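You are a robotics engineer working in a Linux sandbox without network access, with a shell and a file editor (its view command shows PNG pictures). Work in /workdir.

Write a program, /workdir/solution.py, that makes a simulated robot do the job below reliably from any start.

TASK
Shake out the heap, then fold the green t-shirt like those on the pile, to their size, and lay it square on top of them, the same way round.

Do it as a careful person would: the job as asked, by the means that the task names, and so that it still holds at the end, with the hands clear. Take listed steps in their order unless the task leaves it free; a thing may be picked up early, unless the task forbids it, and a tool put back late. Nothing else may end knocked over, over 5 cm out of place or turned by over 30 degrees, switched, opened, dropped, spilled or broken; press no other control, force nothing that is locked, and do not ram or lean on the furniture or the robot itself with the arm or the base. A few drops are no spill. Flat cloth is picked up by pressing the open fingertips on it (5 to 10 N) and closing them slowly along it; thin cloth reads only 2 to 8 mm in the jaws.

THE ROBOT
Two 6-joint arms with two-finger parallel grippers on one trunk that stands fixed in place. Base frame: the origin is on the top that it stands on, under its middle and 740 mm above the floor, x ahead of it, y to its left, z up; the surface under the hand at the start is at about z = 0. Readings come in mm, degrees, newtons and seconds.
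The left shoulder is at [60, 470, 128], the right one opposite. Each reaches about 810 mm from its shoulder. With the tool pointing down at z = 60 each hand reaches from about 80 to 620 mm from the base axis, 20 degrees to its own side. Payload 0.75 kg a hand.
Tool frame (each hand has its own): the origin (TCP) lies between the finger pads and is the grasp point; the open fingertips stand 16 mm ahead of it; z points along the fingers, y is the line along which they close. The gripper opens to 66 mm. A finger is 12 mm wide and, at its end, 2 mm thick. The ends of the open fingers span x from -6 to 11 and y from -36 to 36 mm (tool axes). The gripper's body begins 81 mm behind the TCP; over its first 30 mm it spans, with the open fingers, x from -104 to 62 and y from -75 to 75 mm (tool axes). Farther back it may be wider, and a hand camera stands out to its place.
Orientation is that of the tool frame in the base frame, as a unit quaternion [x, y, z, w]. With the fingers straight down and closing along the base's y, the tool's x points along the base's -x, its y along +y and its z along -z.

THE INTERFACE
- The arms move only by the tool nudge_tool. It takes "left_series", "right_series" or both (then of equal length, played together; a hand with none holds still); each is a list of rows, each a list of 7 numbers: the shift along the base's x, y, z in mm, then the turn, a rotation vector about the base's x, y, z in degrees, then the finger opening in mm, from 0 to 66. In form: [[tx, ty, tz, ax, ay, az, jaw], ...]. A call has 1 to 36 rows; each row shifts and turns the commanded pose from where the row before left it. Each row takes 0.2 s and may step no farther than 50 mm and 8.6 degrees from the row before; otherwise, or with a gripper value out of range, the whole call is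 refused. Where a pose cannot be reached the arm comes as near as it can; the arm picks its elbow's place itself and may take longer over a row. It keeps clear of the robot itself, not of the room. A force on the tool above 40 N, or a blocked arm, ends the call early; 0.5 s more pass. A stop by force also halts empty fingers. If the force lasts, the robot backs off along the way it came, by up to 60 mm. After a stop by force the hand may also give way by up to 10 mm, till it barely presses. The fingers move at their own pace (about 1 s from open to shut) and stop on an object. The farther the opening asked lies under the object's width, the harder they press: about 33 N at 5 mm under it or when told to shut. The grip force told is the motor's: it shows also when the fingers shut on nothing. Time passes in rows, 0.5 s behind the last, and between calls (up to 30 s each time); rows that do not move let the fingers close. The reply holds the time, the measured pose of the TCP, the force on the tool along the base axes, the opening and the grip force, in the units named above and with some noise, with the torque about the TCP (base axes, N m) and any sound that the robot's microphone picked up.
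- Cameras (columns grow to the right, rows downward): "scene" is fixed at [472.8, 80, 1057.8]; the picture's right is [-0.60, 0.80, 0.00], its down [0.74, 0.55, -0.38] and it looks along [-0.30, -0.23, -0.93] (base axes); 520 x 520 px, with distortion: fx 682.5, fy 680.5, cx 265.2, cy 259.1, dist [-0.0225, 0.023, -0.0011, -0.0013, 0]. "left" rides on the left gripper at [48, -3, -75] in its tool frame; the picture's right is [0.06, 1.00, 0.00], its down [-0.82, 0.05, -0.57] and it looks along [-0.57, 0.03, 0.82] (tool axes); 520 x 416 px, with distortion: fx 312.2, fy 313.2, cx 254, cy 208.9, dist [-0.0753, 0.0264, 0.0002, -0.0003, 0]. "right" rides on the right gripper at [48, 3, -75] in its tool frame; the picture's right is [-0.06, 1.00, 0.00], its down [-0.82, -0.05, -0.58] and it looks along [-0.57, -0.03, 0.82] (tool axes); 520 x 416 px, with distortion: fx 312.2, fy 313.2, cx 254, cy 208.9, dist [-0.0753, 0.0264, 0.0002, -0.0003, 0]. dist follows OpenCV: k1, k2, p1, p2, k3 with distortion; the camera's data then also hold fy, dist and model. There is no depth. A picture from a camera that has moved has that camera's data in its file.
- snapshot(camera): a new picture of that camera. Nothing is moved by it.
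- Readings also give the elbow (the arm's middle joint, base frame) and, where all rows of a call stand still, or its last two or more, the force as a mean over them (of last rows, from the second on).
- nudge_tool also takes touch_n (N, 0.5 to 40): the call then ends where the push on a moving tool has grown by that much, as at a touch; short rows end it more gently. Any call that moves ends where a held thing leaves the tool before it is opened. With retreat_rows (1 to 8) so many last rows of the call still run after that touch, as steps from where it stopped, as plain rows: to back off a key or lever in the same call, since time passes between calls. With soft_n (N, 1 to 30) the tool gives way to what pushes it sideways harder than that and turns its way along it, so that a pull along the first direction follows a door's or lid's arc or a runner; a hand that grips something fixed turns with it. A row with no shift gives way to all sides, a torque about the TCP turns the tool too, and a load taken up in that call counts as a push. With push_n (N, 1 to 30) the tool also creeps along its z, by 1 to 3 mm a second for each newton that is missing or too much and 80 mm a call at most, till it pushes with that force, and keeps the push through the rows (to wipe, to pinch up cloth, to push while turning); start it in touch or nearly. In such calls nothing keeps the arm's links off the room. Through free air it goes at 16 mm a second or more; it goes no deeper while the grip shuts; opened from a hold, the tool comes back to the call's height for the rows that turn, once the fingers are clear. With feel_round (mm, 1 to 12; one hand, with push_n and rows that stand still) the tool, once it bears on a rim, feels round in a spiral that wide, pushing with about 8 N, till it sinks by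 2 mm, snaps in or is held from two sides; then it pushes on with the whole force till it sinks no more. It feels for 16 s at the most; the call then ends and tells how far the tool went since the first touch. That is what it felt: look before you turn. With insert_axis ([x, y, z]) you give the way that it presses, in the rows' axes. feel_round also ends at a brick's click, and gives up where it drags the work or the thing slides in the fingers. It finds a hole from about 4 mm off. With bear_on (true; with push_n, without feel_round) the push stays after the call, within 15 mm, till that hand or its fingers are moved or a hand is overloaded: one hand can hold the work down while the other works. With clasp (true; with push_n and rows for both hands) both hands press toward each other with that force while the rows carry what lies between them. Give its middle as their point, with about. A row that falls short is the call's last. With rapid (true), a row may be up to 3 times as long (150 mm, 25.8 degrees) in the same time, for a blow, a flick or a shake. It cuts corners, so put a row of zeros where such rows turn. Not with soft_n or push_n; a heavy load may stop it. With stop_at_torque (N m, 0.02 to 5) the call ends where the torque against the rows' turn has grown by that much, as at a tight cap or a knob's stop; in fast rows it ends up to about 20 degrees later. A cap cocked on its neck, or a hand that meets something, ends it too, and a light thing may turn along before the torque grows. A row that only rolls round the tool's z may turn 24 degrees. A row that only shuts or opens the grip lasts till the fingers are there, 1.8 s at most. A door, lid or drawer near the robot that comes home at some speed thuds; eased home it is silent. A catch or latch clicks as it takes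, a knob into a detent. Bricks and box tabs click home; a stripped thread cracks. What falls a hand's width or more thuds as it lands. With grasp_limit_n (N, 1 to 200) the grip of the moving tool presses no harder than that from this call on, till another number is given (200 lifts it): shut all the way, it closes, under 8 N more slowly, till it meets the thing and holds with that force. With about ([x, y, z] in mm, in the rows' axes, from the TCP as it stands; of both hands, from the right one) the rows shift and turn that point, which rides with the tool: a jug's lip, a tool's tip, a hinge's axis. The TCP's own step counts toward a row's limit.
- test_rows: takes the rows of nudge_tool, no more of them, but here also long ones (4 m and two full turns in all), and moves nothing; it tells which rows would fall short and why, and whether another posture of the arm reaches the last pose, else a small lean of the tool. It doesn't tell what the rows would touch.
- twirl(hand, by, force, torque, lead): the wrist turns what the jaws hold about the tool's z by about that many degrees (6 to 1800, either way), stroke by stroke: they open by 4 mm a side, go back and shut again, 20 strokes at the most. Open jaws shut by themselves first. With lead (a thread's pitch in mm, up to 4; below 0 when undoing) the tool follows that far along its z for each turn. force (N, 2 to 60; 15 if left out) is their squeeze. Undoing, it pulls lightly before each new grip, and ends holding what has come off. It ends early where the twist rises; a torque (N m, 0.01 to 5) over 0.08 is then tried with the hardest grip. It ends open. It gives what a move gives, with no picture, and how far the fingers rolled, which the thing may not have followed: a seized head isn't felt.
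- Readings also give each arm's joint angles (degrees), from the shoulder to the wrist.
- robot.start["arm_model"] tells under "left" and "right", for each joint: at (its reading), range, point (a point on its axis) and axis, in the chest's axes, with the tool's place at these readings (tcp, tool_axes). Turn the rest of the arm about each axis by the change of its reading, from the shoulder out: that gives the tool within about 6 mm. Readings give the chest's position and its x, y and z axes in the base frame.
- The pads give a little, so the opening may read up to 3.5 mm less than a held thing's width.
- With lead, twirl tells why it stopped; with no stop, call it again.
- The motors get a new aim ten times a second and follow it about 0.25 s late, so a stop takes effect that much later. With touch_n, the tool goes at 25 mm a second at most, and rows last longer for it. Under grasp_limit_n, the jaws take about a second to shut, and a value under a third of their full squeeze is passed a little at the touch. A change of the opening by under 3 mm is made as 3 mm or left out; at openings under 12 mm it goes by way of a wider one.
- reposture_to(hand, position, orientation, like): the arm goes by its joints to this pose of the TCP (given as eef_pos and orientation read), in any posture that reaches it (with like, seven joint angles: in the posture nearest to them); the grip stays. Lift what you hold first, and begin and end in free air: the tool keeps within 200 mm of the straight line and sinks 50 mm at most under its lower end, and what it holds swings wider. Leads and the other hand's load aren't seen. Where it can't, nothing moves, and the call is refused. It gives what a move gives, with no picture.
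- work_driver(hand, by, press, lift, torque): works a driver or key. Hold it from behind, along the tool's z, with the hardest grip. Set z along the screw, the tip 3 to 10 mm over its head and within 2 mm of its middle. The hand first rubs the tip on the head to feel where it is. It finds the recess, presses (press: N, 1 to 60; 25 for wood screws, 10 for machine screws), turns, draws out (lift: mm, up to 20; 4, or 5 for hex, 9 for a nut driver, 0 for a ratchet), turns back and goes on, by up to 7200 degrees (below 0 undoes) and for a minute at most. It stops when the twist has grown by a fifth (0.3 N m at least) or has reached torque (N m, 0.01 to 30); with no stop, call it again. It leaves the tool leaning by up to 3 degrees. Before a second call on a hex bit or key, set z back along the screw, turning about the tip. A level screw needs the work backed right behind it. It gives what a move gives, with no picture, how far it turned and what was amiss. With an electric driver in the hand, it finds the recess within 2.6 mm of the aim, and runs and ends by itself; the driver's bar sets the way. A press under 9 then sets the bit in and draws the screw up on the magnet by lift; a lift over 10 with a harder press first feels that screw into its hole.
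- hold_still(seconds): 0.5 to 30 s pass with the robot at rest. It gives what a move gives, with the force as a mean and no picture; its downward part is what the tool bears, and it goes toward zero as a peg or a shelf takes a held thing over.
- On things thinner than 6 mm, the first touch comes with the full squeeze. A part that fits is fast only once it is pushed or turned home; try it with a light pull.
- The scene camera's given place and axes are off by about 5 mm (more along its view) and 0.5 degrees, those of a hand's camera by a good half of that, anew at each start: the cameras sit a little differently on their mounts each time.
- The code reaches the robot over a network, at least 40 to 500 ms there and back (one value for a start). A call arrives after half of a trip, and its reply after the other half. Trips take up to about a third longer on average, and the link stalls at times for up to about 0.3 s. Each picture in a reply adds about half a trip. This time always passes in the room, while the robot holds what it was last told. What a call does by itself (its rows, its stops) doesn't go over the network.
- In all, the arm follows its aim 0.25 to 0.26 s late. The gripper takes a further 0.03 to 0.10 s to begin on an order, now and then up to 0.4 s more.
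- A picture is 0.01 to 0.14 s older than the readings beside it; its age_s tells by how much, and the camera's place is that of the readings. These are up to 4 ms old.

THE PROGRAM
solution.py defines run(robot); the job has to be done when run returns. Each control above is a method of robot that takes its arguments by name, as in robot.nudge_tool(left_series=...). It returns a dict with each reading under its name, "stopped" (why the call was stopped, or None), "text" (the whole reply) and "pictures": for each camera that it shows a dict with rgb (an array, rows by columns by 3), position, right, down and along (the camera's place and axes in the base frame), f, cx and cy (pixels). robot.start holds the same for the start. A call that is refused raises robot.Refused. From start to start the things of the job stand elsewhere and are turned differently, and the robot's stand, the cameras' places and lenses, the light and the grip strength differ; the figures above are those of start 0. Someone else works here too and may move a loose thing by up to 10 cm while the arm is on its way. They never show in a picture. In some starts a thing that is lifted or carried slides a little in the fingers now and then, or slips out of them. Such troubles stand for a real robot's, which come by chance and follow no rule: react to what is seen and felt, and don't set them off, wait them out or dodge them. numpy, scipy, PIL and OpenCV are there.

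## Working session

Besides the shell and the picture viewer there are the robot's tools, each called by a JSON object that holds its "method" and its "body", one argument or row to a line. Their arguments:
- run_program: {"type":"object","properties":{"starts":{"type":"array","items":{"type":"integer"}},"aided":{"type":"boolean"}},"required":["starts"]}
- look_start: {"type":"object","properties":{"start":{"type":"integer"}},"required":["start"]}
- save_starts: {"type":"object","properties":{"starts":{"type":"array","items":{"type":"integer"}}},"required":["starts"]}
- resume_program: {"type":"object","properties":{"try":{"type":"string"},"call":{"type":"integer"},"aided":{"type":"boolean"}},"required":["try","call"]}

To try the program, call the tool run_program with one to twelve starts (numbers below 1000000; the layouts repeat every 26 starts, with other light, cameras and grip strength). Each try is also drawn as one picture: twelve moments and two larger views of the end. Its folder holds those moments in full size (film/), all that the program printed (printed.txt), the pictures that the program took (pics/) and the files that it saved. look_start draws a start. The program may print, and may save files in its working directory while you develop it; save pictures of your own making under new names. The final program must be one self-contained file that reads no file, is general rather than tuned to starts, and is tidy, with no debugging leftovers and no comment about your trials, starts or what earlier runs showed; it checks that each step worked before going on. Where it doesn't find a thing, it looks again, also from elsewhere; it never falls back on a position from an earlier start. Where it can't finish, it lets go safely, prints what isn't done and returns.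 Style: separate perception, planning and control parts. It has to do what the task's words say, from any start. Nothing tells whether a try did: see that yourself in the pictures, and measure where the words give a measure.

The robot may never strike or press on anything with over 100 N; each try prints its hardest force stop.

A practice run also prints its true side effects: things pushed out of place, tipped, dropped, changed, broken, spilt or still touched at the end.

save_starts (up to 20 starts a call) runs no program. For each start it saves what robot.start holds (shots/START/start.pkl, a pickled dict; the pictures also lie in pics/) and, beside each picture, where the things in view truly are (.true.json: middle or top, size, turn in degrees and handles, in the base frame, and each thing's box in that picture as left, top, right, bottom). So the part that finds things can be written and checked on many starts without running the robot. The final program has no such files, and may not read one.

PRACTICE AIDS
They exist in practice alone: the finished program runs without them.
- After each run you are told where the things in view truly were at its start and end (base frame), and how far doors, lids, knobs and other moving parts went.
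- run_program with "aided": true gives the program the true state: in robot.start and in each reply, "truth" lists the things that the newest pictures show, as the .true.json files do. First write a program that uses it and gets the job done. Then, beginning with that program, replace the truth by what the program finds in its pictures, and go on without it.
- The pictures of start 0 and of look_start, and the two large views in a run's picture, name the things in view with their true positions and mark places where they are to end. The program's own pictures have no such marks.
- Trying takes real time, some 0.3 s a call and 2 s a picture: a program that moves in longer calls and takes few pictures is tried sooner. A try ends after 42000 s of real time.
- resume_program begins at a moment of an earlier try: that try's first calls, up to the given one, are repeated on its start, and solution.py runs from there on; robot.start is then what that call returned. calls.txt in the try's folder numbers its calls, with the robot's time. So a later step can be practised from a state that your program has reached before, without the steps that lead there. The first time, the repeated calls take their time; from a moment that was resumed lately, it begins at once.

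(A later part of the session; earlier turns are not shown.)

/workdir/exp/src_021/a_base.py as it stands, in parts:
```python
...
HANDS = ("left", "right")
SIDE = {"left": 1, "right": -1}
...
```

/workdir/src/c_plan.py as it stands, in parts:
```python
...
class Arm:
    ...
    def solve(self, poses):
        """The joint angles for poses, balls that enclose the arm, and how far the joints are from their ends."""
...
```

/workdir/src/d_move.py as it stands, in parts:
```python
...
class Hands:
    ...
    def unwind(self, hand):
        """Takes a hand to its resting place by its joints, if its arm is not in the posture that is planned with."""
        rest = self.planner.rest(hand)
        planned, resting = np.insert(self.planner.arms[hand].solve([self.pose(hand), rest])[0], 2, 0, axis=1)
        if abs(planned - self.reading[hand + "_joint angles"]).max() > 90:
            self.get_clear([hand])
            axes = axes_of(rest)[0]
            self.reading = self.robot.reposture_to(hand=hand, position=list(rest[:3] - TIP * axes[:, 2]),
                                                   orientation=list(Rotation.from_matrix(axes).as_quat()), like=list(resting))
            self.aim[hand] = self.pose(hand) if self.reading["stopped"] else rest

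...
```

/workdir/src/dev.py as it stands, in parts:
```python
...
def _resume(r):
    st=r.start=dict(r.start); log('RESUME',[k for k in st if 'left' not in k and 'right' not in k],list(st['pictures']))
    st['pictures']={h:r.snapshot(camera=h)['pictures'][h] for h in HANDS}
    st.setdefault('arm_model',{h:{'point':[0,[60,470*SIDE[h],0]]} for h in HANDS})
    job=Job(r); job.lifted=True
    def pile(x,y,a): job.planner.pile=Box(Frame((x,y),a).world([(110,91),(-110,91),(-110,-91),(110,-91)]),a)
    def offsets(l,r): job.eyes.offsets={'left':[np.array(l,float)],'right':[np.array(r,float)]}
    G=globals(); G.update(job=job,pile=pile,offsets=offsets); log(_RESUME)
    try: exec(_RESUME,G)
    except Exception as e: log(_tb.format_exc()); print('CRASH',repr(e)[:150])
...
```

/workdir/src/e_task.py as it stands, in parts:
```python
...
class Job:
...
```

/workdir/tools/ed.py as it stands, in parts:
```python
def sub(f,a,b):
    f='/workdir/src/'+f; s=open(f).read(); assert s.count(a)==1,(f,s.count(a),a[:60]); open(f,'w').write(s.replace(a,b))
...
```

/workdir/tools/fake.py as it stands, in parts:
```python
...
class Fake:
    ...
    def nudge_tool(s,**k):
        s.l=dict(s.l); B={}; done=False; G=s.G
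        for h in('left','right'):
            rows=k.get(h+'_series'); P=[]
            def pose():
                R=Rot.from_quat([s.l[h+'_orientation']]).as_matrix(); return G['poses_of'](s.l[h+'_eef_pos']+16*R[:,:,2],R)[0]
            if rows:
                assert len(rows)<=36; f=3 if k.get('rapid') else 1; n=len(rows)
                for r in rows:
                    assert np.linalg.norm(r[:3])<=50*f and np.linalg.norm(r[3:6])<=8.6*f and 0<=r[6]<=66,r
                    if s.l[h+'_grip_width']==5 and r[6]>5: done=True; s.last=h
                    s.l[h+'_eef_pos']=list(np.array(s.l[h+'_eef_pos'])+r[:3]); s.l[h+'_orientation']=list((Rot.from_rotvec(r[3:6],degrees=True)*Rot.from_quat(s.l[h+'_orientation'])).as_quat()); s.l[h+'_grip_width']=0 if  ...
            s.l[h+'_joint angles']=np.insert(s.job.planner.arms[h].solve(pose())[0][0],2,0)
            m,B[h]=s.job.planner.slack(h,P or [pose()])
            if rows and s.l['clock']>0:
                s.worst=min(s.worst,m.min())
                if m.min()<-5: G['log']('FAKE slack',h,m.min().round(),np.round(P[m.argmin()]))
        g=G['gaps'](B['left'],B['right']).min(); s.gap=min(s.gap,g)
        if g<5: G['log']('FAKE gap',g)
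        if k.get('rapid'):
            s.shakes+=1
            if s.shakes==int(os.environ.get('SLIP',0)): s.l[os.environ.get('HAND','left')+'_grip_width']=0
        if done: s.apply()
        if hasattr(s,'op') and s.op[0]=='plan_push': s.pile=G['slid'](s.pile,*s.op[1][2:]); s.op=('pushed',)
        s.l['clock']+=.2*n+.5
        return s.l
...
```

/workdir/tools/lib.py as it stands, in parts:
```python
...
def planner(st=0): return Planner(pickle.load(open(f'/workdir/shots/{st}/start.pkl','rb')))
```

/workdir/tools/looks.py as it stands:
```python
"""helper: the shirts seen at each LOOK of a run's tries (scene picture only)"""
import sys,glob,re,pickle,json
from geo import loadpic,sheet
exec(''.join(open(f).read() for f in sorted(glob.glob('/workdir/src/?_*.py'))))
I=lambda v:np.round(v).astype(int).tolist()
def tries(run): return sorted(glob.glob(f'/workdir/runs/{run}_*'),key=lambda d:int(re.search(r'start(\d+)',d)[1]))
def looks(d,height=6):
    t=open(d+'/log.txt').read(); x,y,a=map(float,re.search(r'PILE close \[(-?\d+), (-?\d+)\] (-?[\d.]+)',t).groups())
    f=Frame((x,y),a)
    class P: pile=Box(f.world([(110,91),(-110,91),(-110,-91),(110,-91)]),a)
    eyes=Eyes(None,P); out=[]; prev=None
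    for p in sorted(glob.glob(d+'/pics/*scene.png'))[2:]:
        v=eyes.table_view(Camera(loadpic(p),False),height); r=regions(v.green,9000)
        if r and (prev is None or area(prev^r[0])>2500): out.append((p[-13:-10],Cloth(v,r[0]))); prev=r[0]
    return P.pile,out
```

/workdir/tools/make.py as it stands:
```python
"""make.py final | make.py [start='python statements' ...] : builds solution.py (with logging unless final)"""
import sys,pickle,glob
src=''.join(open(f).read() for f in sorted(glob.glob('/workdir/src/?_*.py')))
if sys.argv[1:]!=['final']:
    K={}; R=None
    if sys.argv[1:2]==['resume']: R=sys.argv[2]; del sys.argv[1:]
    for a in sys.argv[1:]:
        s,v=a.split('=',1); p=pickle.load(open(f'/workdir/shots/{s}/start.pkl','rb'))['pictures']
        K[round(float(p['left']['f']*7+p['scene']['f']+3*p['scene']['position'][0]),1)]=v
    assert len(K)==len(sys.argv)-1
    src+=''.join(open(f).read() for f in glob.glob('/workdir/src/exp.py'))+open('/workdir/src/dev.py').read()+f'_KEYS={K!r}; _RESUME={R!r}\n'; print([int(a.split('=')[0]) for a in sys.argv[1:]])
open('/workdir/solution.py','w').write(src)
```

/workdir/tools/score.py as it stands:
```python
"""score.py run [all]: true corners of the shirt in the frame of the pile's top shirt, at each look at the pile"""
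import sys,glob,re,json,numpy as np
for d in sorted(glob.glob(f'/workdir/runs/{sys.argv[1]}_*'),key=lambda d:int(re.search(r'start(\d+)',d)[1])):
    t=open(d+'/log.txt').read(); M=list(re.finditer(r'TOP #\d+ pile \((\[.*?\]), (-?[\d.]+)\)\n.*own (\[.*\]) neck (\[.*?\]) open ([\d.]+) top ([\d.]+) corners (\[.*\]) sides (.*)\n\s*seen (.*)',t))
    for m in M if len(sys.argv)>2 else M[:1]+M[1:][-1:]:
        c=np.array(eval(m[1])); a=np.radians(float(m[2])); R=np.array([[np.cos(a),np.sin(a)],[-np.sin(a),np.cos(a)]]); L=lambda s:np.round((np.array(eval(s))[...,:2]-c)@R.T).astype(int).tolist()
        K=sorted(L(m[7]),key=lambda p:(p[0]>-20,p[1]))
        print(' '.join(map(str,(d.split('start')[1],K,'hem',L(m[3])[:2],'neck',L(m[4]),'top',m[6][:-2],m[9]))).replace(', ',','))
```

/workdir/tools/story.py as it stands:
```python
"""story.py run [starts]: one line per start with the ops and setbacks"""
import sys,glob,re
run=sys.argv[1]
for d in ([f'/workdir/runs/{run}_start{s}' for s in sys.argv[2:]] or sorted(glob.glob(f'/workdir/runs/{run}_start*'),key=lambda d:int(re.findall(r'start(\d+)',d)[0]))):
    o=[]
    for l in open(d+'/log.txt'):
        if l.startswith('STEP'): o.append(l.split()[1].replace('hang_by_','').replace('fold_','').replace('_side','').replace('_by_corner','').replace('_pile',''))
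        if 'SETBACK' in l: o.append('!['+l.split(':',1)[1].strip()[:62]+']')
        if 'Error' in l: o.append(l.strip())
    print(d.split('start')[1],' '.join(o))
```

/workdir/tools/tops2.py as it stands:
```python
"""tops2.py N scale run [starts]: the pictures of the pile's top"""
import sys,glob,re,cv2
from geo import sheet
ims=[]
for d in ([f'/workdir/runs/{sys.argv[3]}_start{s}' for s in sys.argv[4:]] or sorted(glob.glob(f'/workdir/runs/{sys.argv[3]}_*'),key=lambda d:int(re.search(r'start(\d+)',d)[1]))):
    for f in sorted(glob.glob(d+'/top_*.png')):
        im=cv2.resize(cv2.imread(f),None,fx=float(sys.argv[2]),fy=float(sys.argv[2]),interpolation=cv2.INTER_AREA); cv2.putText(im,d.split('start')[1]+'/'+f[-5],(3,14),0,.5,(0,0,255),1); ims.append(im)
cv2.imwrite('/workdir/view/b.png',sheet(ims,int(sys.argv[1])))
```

```bash
cd /workdir/tools && export OMP_NUM_THREADS=1 && python - <<'E'
from ptest import *
for st in range(46):
    class R: start=pickle.load(open(f'/workdir/shots/{st}/start.pkl','rb'))
    j=Job(R)
    for h in HANDS:
        q,_,sl=j.planner.arms[h].solve(j.hands.pose(h)); q=np.insert(q[0],2,0); a=R.start[h+'_joint angles']
        if abs(q-a).max()>15 or sl<-5: print(st,h,I(q),I(a),I(j.hands.pose(h)),I(sl))
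E
head -5 ../runs/021_start22/log.txt | cut -c1-200
```

```text
7 left [-30, -17, 0, 101, 0, 97, -30] [30, -17, 0, 102, 0, 97, 30] [287, 339, 247, 0, 0, -1] [62]
8 left [-36, -11, 0, 82, 0, 110, -36] [36, -11, 0, 82, 0, 110, 36] [289, 304, 315, 0, 1, -1] [36]
11 left [-64, 39, 0, 30, 0, 113, -63] [64, 39, 0, 30, 0, 113, 63] [287, 14, 217, 0, 1, -1] [-2]
13 left [-64, 44, 0, 19, 0, 118, -63] [64, 44, 0, 20, 0, 118, 63] [288, 7, 217, 0, 1, -1] [-8]
15 left [-8, -13, 0, 83, 0, 111, -8] [8, -13, 0, 83, 0, 111, 8] [326, 434, 320, 0, 0, -1] [33]
20 left [-64, 46, 0, 17, 0, 119, -63] [64, 46, 0, 17, 0, 119, 63] [288, 5, 217, 0, 1, -1] [-9]
21 left [-18, -25, 0, 103, 0, 102, -18] [18, -25, 0, 104, 0, 102, 18] [268, 402, 268, 0, 0, -1] [48]
22 left [-64, 45, 0, 18, 0, 118, -64] [64, 46, 0, 16, 0, 119, 64] [287, 5, 216, 0, 1, -1] [-9]
27 left [-23, -13, 0, 83, 0, 111, -23] [23, -13, 0, 84, 0, 111, 23] [307, 363, 319, 0, 0, -1] [34]
29 left [-64, 45, 0, 18, 0, 118, -63] [64, 46, 0, 16, 0, 119, 63] [288, 5, 217, 0, 1, -1] [-9]
32 left [-64, 42, 0, 24, 0, 115, -63] [64, 42, 0, 24, 0, 115, 63] [288, 9, 217, 0, 1, -1] [-6]
33 left [-13, -8, 0, 93, 0, 97, -13] [13, -8, 0, 93, 0, 97, 13] [363, 402, 246, 0, 0, -1] [76]
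34 left [-9, -6, 0, 95, 0, 92, -9] [9, -5, 0, 95, 0, 92, 9] [382, 420, 219, 0, 0, -1] [84]
42 left [-64, 46, 0, 16, 0, 119, -63] [64, 46, 0, 16, 0, 119, 63] [288, 5, 218, 0, 1, -1] [-9]
VARIANT pass
PILE #10 ([407, 304], -180.0, [218, 180], 'star', [26, 0], 0) true ([408, 308], 177.0)
PILE close [403, 315] -180.0 true ([408, 308], 177.0)
LOOK #14 centre [225, -159] area 27648 print 0 star None diag 241
     tee own [[311, -158, 1], [238, -164, 1], [185, -60, 1], [284, -239, 1]] neck [148, -135, 5] open 0.2 top 111.0 corners [[331, -214], [187, -41], [134, -113], [299, -262]] sides [58, 225, 89, 222]
```

```bash
cd /workdir/tools && export OMP_NUM_THREADS=1 && python - <<'E'
from ed import *
sub('d_move.py','''        planned, resting = np.insert(self.planner.arms[hand].solve([self.pose(hand), rest])[0], 2, 0, axis=1)
''','''        joints = np.insert(self.planner.arms[hand].solve([self.pose(hand), rest])[0], 2, 0, axis=1)
        joints[:, ::2] *= -SIDE[hand]  # the left arm reads as the mirror image of the right one
        planned, resting = joints
''')
E
python make.py 1='pass' 8='pass' 21='SPLAY=15' 19='LAY_SCALE=0.9' 7='SPLAY=15' 2='pass' 4='LAY_SCALE=0.9' 10='SPLAY=15' 11='LAY_SCALE=0.9;SPLAY=15' 14='LEAST_SPAN=116' 18='LEAST_SPAN=116;LAY_SCALE=0.9' 22='pass' && (python fake.py 7 19 4 & python fake.py 11 18 22; wait) | cut -c1-100
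```

```text
[1, 8, 21, 19, 7, 2, 4, 10, 11, 14, 18, 22]
CRASH AttributeError("'Fake' object has no attribute 'reposture_to'")
11 t 7 cpu 1 slack 19 gap 99  []
CRASH AttributeError("'Fake' object has no attribute 'reposture_to'")
18 t 6 cpu 1 slack 26 gap 99  []
CRASH AttributeError("'Fake' object has no attribute 'reposture_to'")
22 t 8 cpu 2 slack 27 gap 99  []
CRASH AttributeError("'Fake' object has no attribute 'reposture_to'")
7 t 34 cpu 8 slack 9 gap 26 plan_hang []
CRASH AttributeError("'Fake' object has no attribute 'reposture_to'")
19 t 34 cpu 7 slack 5 gap 35 plan_hang []
CRASH AttributeError("'Fake' object has no attribute 'reposture_to'")
4 t 6 cpu 1 slack 27 gap 99  []
```

```bash
cd /workdir/tools && export OMP_NUM_THREADS=1 && python - <<'E'
import pickle,numpy as np
s=pickle.load(open('/workdir/shots/10/start.pkl','rb'))
for h in('left','right'): print(h,np.round(s['arm_model'][h]['axis'],1).tolist())
f='/workdir/tools/fake.py'; t=open(f).read().replace("solve(pose())[0][0],2,0)","solve(pose())[0][0],2,0)*([-1,1,-1,1,-1,1,-1] if h=='left' else 1)"); open(f,'w').write(t)
E
(python fake.py 7 19 4 & python fake.py 11 18 22; wait) | cut -c1-100
```

```text
left [[0.0, 0.0, -1.0], [0.0, 1.0, 0.0], [0.0, 0.0, 0.0], [0.0, 1.0, 0.0], [-1.0, 0.0, 0.1], [0.0, 1.0, 0.0], [0.0, -0.0, 1.0]]
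right [[0.0, 0.0, 1.0], [-0.3, 0.9, 0.0], [0.0, 0.0, 0.0], [-0.3, 0.9, 0.0], [0.9, 0.3, 0.4], [-0.3, 0.9, -0.0], [-0.0, -0.0, -1.0]]
7 t 108 cpu 22 slack 3 gap 25 plan_stacking []
11 t 161 cpu 26 slack -12 gap 55 pushed ['FAKE slack left -12.0 [ 359.  473.    9. -105.    0.  -22.
19 t 114 cpu 21 slack -0 gap 32 plan_stacking []
18 t 137 cpu 22 slack -12 gap 39 pushed ['FAKE slack left -12.0 [338. 392.  10. -77.  -0.  11.]', 'F
4 t 136 cpu 22 slack -12 gap 21 pushed ['FAKE slack left -12.0 [328. 389.  10. -74.  -0.  11.]', 'FA
22 t 145 cpu 24 slack -12 gap 34 pushed ['FAKE slack left -12.0 [447. 408.  10. -96.  -0.  11.]', 'F
```

{"method": "run_program", "body": {
  "starts": [1,8,21,19,7,2,4,10,11,14,18,22],
  "aided": true
}}

```text
start 1: the program ran to its end; ended at 171 s after 86 calls; force stops 0; side effects: none; picture: runs/024_start1/film.png
truly, at the start (base frame, mm): green t-shirt middle [160.0, 97.0, 32.0], its own corners (two of the hem, then the upper outer ends) [[81.0, 105.0, 1.0], [154.0, 101.0, 1.0], [193.0, -8.0, 1.0], [118.0, 181.0, 1.0]], the middle of its top edge [239.0, 61.0, 5.0], 21% lying open; advent wreath leaflet middle [307.0, -836.0, 93.0], turned -88.0 degrees; folded green t-shirt middle [80.0, -240.0, 39.0], turned -100.0 degrees; folded green t-shirt middle [90.0, -241.0, 18.0], turned -103.0 degrees; pile board middle [86.0, -236.0, 4.0], turned -101.0 degrees
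truly, at the end (base frame, mm): green t-shirt middle [65.0, -248.0, 66.0], its own corners (two of the hem, then the upper outer ends) [[122.0, -225.0, 66.0], [127.0, -305.0, 59.0], [125.0, -256.0, 55.0], [116.0, -271.0, 80.0]], the middle of its top edge [181.0, -269.0, 51.0], 30% lying open; folded green t-shirt middle [80.0, -240.0, 39.0], turned -100.0 degrees; folded green t-shirt middle [90.0, -241.0, 18.0], turned -103.0 degrees; pile board middle [86.0, -236.0, 4.0], turned -101.0 degrees; advent wreath leaflet middle [307.0, -836.0, 93.0], turned -88.0 degrees

start 8: the program ran to its end; ended at 228 s after 102 calls; force stops 0; side effects: none; picture: runs/024_start8/film.png
truly, at the start (base frame, mm): green t-shirt middle [215.0, 146.0, 32.0], its own corners (two of the hem, then the upper outer ends) [[137.0, 137.0, 1.0], [209.0, 149.0, 1.0], [271.0, 51.0, 1.0], [156.0, 219.0, 1.0]], the middle of its top edge [301.0, 129.0, 5.0], 21% lying open
truly, at the end (base frame, mm): green t-shirt middle [5.0, -214.0, 63.0], its own corners (two of the hem, then the upper outer ends) [[62.0, -165.0, 61.0], [81.0, -261.0, 62.0], [85.0, -235.0, 55.0], [67.0, -223.0, 66.0]], the middle of its top edge [132.0, -209.0, 51.0], 30% lying open; folded green t-shirt middle [32.0, -204.0, 39.0], turned -82.0 degrees; advent wreath leaflet middle [293.0, -821.0, 93.0], turned -92.0 degrees; folded green t-shirt middle [44.0, -193.0, 18.0], turned -85.0 degrees; pile board middle [37.0, -199.0, 4.0], turned -84.0 degrees

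start 21: the program ran to its end; ended at 256 s after 102 calls; force stops 0; side effects: none; picture: runs/024_start21/film.png
truly, at the start (base frame, mm): green t-shirt middle [171.0, 190.0, 32.0], its own corners (two of the hem, then the upper outer ends) [[93.0, 178.0, 1.0], [164.0, 193.0, 1.0], [230.0, 97.0, 1.0], [109.0, 262.0, 1.0]], the middle of its top edge [257.0, 176.0, 5.0], 20% lying open; advent wreath leaflet middle [301.0, -812.0, 93.0], turned -87.0 degrees; folded green t-shirt middle [53.0, -236.0, 39.0], turned -81.0 degrees
truly, at the end (base frame, mm): green t-shirt middle [14.0, -247.0, 62.0], its own corners (two of the hem, then the upper outer ends) [[72.0, -171.0, 51.0], [77.0, -334.0, 54.0], [61.0, -270.0, 59.0], [61.0, -251.0, 61.0]], the middle of its top edge [138.0, -231.0, 51.0], 32% lying open; folded green t-shirt middle [33.0, -254.0, 39.0], turned -90.0 degrees; pile board middle [57.0, -231.0, 4.0], turned -83.0 degrees; advent wreath leaflet middle [301.0, -812.0, 93.0], turned -87.0 degrees

start 19: the program ran to its end; ended at 194 s after 90 calls; force stops 0; side effects: none; picture: runs/024_start19/film.png
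truly, at the start (base frame, mm): green t-shirt middle [187.0, 160.0, 32.0], its own corners (two of the hem, then the upper outer ends) [[113.0, 132.0, 1.0], [179.0, 162.0, 1.0], [264.0, 81.0, 1.0], [111.0, 217.0, 1.0]], the middle of its top edge [274.0, 164.0, 5.0], 21% lying open; folded green t-shirt middle [133.0, -251.0, 39.0], turned -91.0 degrees; folded green t-shirt middle [143.0, -254.0, 18.0], turned -94.0 degrees; pile board middle [138.0, -247.0, 4.0], turned -93.0 degrees; advent wreath leaflet middle [419.0, -776.0, 93.0], turned -83.0 degrees
truly, at the end (base frame, mm): green t-shirt middle [113.0, -237.0, 68.0], its own corners (two of the hem, then the upper outer ends) [[170.0, -205.0, 56.0], [174.0, -299.0, 60.0], [148.0, -218.0, 73.0], [165.0, -260.0, 79.0]], the middle of its top edge [232.0, -228.0, 51.0], 28% lying open; folded green t-shirt middle [133.0, -251.0, 39.0], turned -91.0 degrees; folded green t-shirt middle [143.0, -254.0, 18.0], turned -94.0 degrees; pile board middle [138.0, -247.0, 4.0], turned -93.0 degrees; advent wreath leaflet middle [419.0, -776.0, 93.0], turned -83.0 degrees

start 7: the program ran to its end; ended at 194 s after 94 calls; force stops 0; side effects: none; picture: runs/024_start7/film.png
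truly, at the start (base frame, mm): green t-shirt middle [193.0, 193.0, 32.0], its own corners (two of the hem, then the upper outer ends) [[126.0, 152.0, 1.0], [186.0, 193.0, 1.0], [284.0, 130.0, 1.0], [109.0, 235.0, 1.0]], the middle of its top edge [278.0, 213.0, 5.0], 20% lying open; folded green t-shirt middle [202.0, -261.0, 39.0], turned -96.0 degrees; folded green t-shirt middle [212.0, -261.0, 18.0], turned -98.0 degrees; pile board middle [208.0, -257.0, 4.0], turned -97.0 degrees; advent wreath leaflet middle [470.0, -788.0, 93.0], turned -83.0 degrees
truly, at the end (base frame, mm): green t-shirt middle [182.0, -266.0, 65.0], its own corners (two of the hem, then the upper outer ends) [[251.0, -239.0, 54.0], [225.0, -346.0, 61.0], [248.0, -258.0, 64.0], [244.0, -283.0, 68.0]], the middle of its top edge [310.0, -279.0, 51.0], 31% lying open; folded green t-shirt middle [212.0, -261.0, 18.0], turned -98.0 degrees; pile board middle [208.0, -257.0, 4.0], turned -97.0 degrees; advent wreath leaflet middle [470.0, -788.0, 93.0], turned -83.0 degrees

start 2: the program ran to its end; ended at 203 s after 108 calls; force stops 0; side effects: none; picture: runs/024_start2/film.png
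truly, at the start (base frame, mm): green t-shirt middle [137.0, -160.0, 32.0], its own corners (two of the hem, then the upper outer ends) [[216.0, -147.0, 1.0], [145.0, -163.0, 1.0], [79.0, -67.0, 1.0], [200.0, -231.0, 1.0]], the middle of its top edge [52.0, -146.0, 5.0], 21% lying open; folded green t-shirt middle [293.0, 265.0, 39.0], turned 84.0 degrees; folded green t-shirt middle [283.0, 266.0, 18.0], turned 82.0 degrees; pile board middle [287.0, 261.0, 4.0], turned 83.0 degrees
truly, at the end (base frame, mm): green t-shirt middle [328.0, 266.0, 70.0], its own corners (two of the hem, then the upper outer ends) [[263.0, 236.0, 54.0], [259.0, 333.0, 54.0], [280.0, 235.0, 63.0], [263.0, 289.0, 74.0]], the middle of its top edge [205.0, 279.0, 77.0], 25% lying open; folded green t-shirt middle [293.0, 265.0, 39.0], turned 84.0 degrees; folded green t-shirt middle [283.0, 266.0, 18.0], turned 82.0 degrees; pile board middle [287.0, 261.0, 4.0], turned 83.0 degrees

start 4: the program ran to its end; ended at 216 s after 110 calls; force stops 0; side effects: none; picture: runs/024_start4/film.png
truly, at the start (base frame, mm): green t-shirt middle [176.0, -69.0, 32.0], its own corners (two of the hem, then the upper outer ends) [[249.0, -99.0, 1.0], [181.0, -75.0, 1.0], [175.0, 42.0, 1.0], [192.0, -162.0, 1.0]], the middle of its top edge [111.0, -11.0, 5.0], 20% lying open; folded green t-shirt middle [312.0, 275.0, 39.0], turned 109.0 degrees; folded green t-shirt middle [303.0, 267.0, 18.0], turned 106.0 degrees; pile board middle [308.0, 269.0, 4.0], turned 107.0 degrees
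truly, at the end (base frame, mm): green t-shirt middle [336.0, 284.0, 66.0], its own corners (two of the hem, then the upper outer ends) [[270.0, 211.0, 63.0], [267.0, 308.0, 57.0], [299.0, 255.0, 64.0], [285.0, 293.0, 79.0]], the middle of its top edge [233.0, 242.0, 56.0], 27% lying open; folded green t-shirt middle [311.0, 280.0, 39.0], turned 108.0 degrees; folded green t-shirt middle [302.0, 271.0, 18.0], turned 106.0 degrees; pile board middle [307.0, 273.0, 4.0], turned 107.0 degrees

start 10: the program ran to its end; ended at 275 s after 125 calls; force stops 1, the hardest at 40 N; side effects: none; picture: runs/024_start10/film.png
truly, at the start (base frame, mm): green t-shirt middle [233.0, -76.0, 32.0], its own corners (two of the hem, then the upper outer ends) [[312.0, -89.0, 1.0], [239.0, -81.0, 1.0], [207.0, 31.0, 1.0], [270.0, -163.0, 1.0]], the middle of its top edge [157.0, -36.0, 5.0], 20% lying open; folded green t-shirt middle [346.0, 314.0, 39.0], turned 88.0 degrees; folded green t-shirt middle [334.0, 309.0, 18.0], turned 85.0 degrees; pile board middle [341.0, 309.0, 4.0], turned 87.0 degrees
truly, at the end (base frame, mm): green t-shirt middle [270.0, -232.0, 19.0], its own corners (two of the hem, then the upper outer ends) [[203.0, -130.0, 11.0], [252.0, -72.0, 5.0], [236.0, -154.0, 21.0], [324.0, -313.0, 13.0]], the middle of its top edge [259.0, -311.0, 32.0], 36% lying open; folded green t-shirt middle [346.0, 314.0, 39.0], turned 88.0 degrees; folded green t-shirt middle [334.0, 309.0, 18.0], turned 85.0 degrees; pile board middle [341.0, 309.0, 4.0], turned 87.0 degrees
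Starting over: a side did not fold straight
Not done: dev time limit

start 11: the program ran to its end; ended at 239 s after 113 calls; force stops 0; side effects: none; picture: runs/024_start11/film.png
truly, at the start (base frame, mm): green t-shirt middle [201.0, -49.0, 32.0], its own corners (two of the hem, then the upper outer ends) [[278.0, -31.0, 1.0], [208.0, -51.0, 1.0], [136.0, 40.0, 1.0], [268.0, -116.0, 1.0]], the middle of its top edge [114.0, -40.0, 5.0], 20% lying open; folded green t-shirt middle [329.0, 367.0, 39.0], turned 75.0 degrees; folded green t-shirt middle [320.0, 366.0, 18.0], turned 73.0 degrees; pile board middle [323.0, 364.0, 4.0], turned 74.0 degrees
truly, at the end (base frame, mm): green t-shirt middle [341.0, 357.0, 71.0], its own corners (two of the hem, then the upper outer ends) [[248.0, 323.0, 62.0], [270.0, 401.0, 56.0], [320.0, 342.0, 66.0], [286.0, 369.0, 81.0]], the middle of its top edge [232.0, 384.0, 51.0], 26% lying open; folded green t-shirt middle [325.0, 349.0, 39.0], turned 82.0 degrees; folded green t-shirt middle [316.0, 369.0, 18.0], turned 79.0 degrees; pile board middle [322.0, 365.0, 4.0], turned 81.0 degrees

start 14: the program ran to its end; ended at 216 s after 122 calls; force stops 0; side effects: none; picture: runs/024_start14/film.png
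truly, at the start (base frame, mm): green t-shirt middle [297.0, -177.0, 32.0], its own corners (two of the hem, then the upper outer ends) [[371.0, -205.0, 1.0], [302.0, -183.0, 1.0], [292.0, -67.0, 1.0], [316.0, -270.0, 1.0]], the middle of its top edge [230.0, -122.0, 5.0], 21% lying open; folded green t-shirt middle [329.0, 338.0, 39.0], turned 113.0 degrees; folded green t-shirt middle [322.0, 331.0, 18.0], turned 111.0 degrees; pile board middle [326.0, 332.0, 4.0], turned 112.0 degrees
truly, at the end (base frame, mm): green t-shirt middle [343.0, 331.0, 63.0], its own corners (two of the hem, then the upper outer ends) [[279.0, 264.0, 58.0], [254.0, 342.0, 59.0], [280.0, 313.0, 63.0], [270.0, 327.0, 72.0]], the middle of its top edge [246.0, 274.0, 51.0], 30% lying open; folded green t-shirt middle [328.0, 340.0, 39.0], turned 110.0 degrees; folded green t-shirt middle [320.0, 331.0, 18.0], turned 108.0 degrees; pile board middle [325.0, 334.0, 4.0], turned 109.0 degrees

start 18: the program ran to its end; ended at 231 s after 117 calls; force stops 0; side effects: none; picture: runs/024_start18/film.png
truly, at the start (base frame, mm): green t-shirt middle [220.0, -56.0, 32.0], its own corners (two of the hem, then the upper outer ends) [[296.0, -80.0, 1.0], [225.0, -62.0, 1.0], [209.0, 54.0, 1.0], [244.0, -147.0, 1.0]], the middle of its top edge [150.0, -5.0, 5.0], 21% lying open; folded green t-shirt middle [316.0, 279.0, 39.0], turned 106.0 degrees; folded green t-shirt middle [307.0, 270.0, 18.0], turned 103.0 degrees; pile board middle [312.0, 273.0, 4.0], turned 105.0 degrees
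truly, at the end (base frame, mm): green t-shirt middle [336.0, 283.0, 68.0], its own corners (two of the hem, then the upper outer ends) [[294.0, 204.0, 66.0], [256.0, 315.0, 57.0], [315.0, 274.0, 65.0], [270.0, 277.0, 74.0]], the middle of its top edge [227.0, 248.0, 51.0], 29% lying open; folded green t-shirt middle [316.0, 279.0, 39.0], turned 106.0 degrees; folded green t-shirt middle [307.0, 271.0, 18.0], turned 104.0 degrees; pile board middle [312.0, 273.0, 4.0], turned 105.0 degrees

start 22: the program ran to its end; ended at 280 s after 127 calls; force stops 0; side effects: none; picture: runs/024_start22/film.png
truly, at the start (base frame, mm): green t-shirt middle [232.0, -160.0, 32.0], its own corners (two of the hem, then the upper outer ends) [[311.0, -158.0, 1.0], [238.0, -164.0, 1.0], [185.0, -60.0, 1.0], [284.0, -239.0, 1.0]], the middle of its top edge [148.0, -135.0, 5.0], 20% lying open; folded green t-shirt middle [408.0, 308.0, 39.0], turned 87.0 degrees; folded green t-shirt middle [398.0, 305.0, 18.0], turned 84.0 degrees; pile board middle [402.0, 304.0, 4.0], turned 85.0 degrees
truly, at the end (base frame, mm): green t-shirt middle [266.0, -324.0, 21.0], its own corners (two of the hem, then the upper outer ends) [[272.0, -313.0, 2.0], [324.0, -203.0, 2.0], [272.0, -167.0, 4.0], [232.0, -285.0, 14.0]], the middle of its top edge [243.0, -279.0, 2.0], 27% lying open; folded green t-shirt middle [411.0, 310.0, 39.0], turned 86.0 degrees; folded green t-shirt middle [400.0, 307.0, 18.0], turned 84.0 degrees; pile board middle [405.0, 306.0, 4.0], turned 86.0 degrees
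Starting over: a pose was out of reach
Not done: dev time limit
```

```bash
cd /workdir/tools; python story.py 024; python score.py 024; python tops2.py 4 0.9 024
```

```text
1 sleeves first second stack
2 sleeves first second stack
4 sleeves first second stack push push
7 sleeves first second stack
8 sleeves sleeves first second stack
10 sleeves first second ![a side did not fold straight] recover drag drag diagonal ![stopped in row 1 (left hand): the force on the tool passed its] recover drag drag diagonal
11 sleeves first second stack push push
14 sleeves first second stack push push
18 sleeves first second stack push push
19 sleeves first second stack
21 sleeves sleeves first second stack
22 sleeves first second stack push ![a pose was out of reach] recover drag push
1 [[-113,-92],[-106,83],[84,-117],[102,80]] hem [[39,22],[58,-56]] neck [105,-11] top 93 over [2,1] [16,17] fill 0.88 star [41,-18]
2 [[-122,-72],[-126,75],[65,-92],[57,95]] hem [[27,32],[41,-64]] neck [89,-5] top 108 over [-8,1] [32,3] fill 0.85 star [22,9]
4 [[-127,-71],[-113,93],[70,-88],[96,79]] hem [[60,52],[33,-40]] neck [86,12] top 91 over [-5,7] [16,4] fill 0.90 star [31,21]
7 [[-125,-87],[-102,93],[88,-102],[87,100]] hem [[46,27],[32,-82]] neck [109,-7] top 94 over [5,7] [10,15] fill 0.85 star [39,-5]
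8 [[-130,-74],[-106,100],[49,-120],[96,62]] hem [[35,34],[41,-63]] neck [98,-19] top 93 over [-1,6] [24,17] fill 0.90 star [21,-9]
11 [[-105,-94],[-111,58],[95,-102],[90,81]] hem [[74,36],[62,-45]] neck [98,-23] top 102 over [0,-3] [9,-1] fill 0.87 star [33,-19]
14 [[-104,-72],[-117,96],[96,-77],[78,129]] hem [[72,54],[69,-28]] neck [99,34] top 86 over [8,34] [11,-5] fill 0.85 star [30,27]
18 [[-114,-91],[-111,84],[82,-101],[82,106]] hem [[42,65],[48,-52]] neck [95,5] top 95 over [-2,10] [17,11] fill 0.87 star [31,5]
19 [[-100,-70],[-111,97],[98,-82],[88,114]] hem [[36,47],[42,-47]] neck [99,25] top 97 over [2,16] [18,-8] fill 0.89 star [33,10]
21 [[-89,-84],[-125,95],[95,-92],[91,96]] hem [[39,83],[44,-80]] neck [105,23] top 101 over [-12,6] [32,36] fill 0.84 star [15,-1]
```

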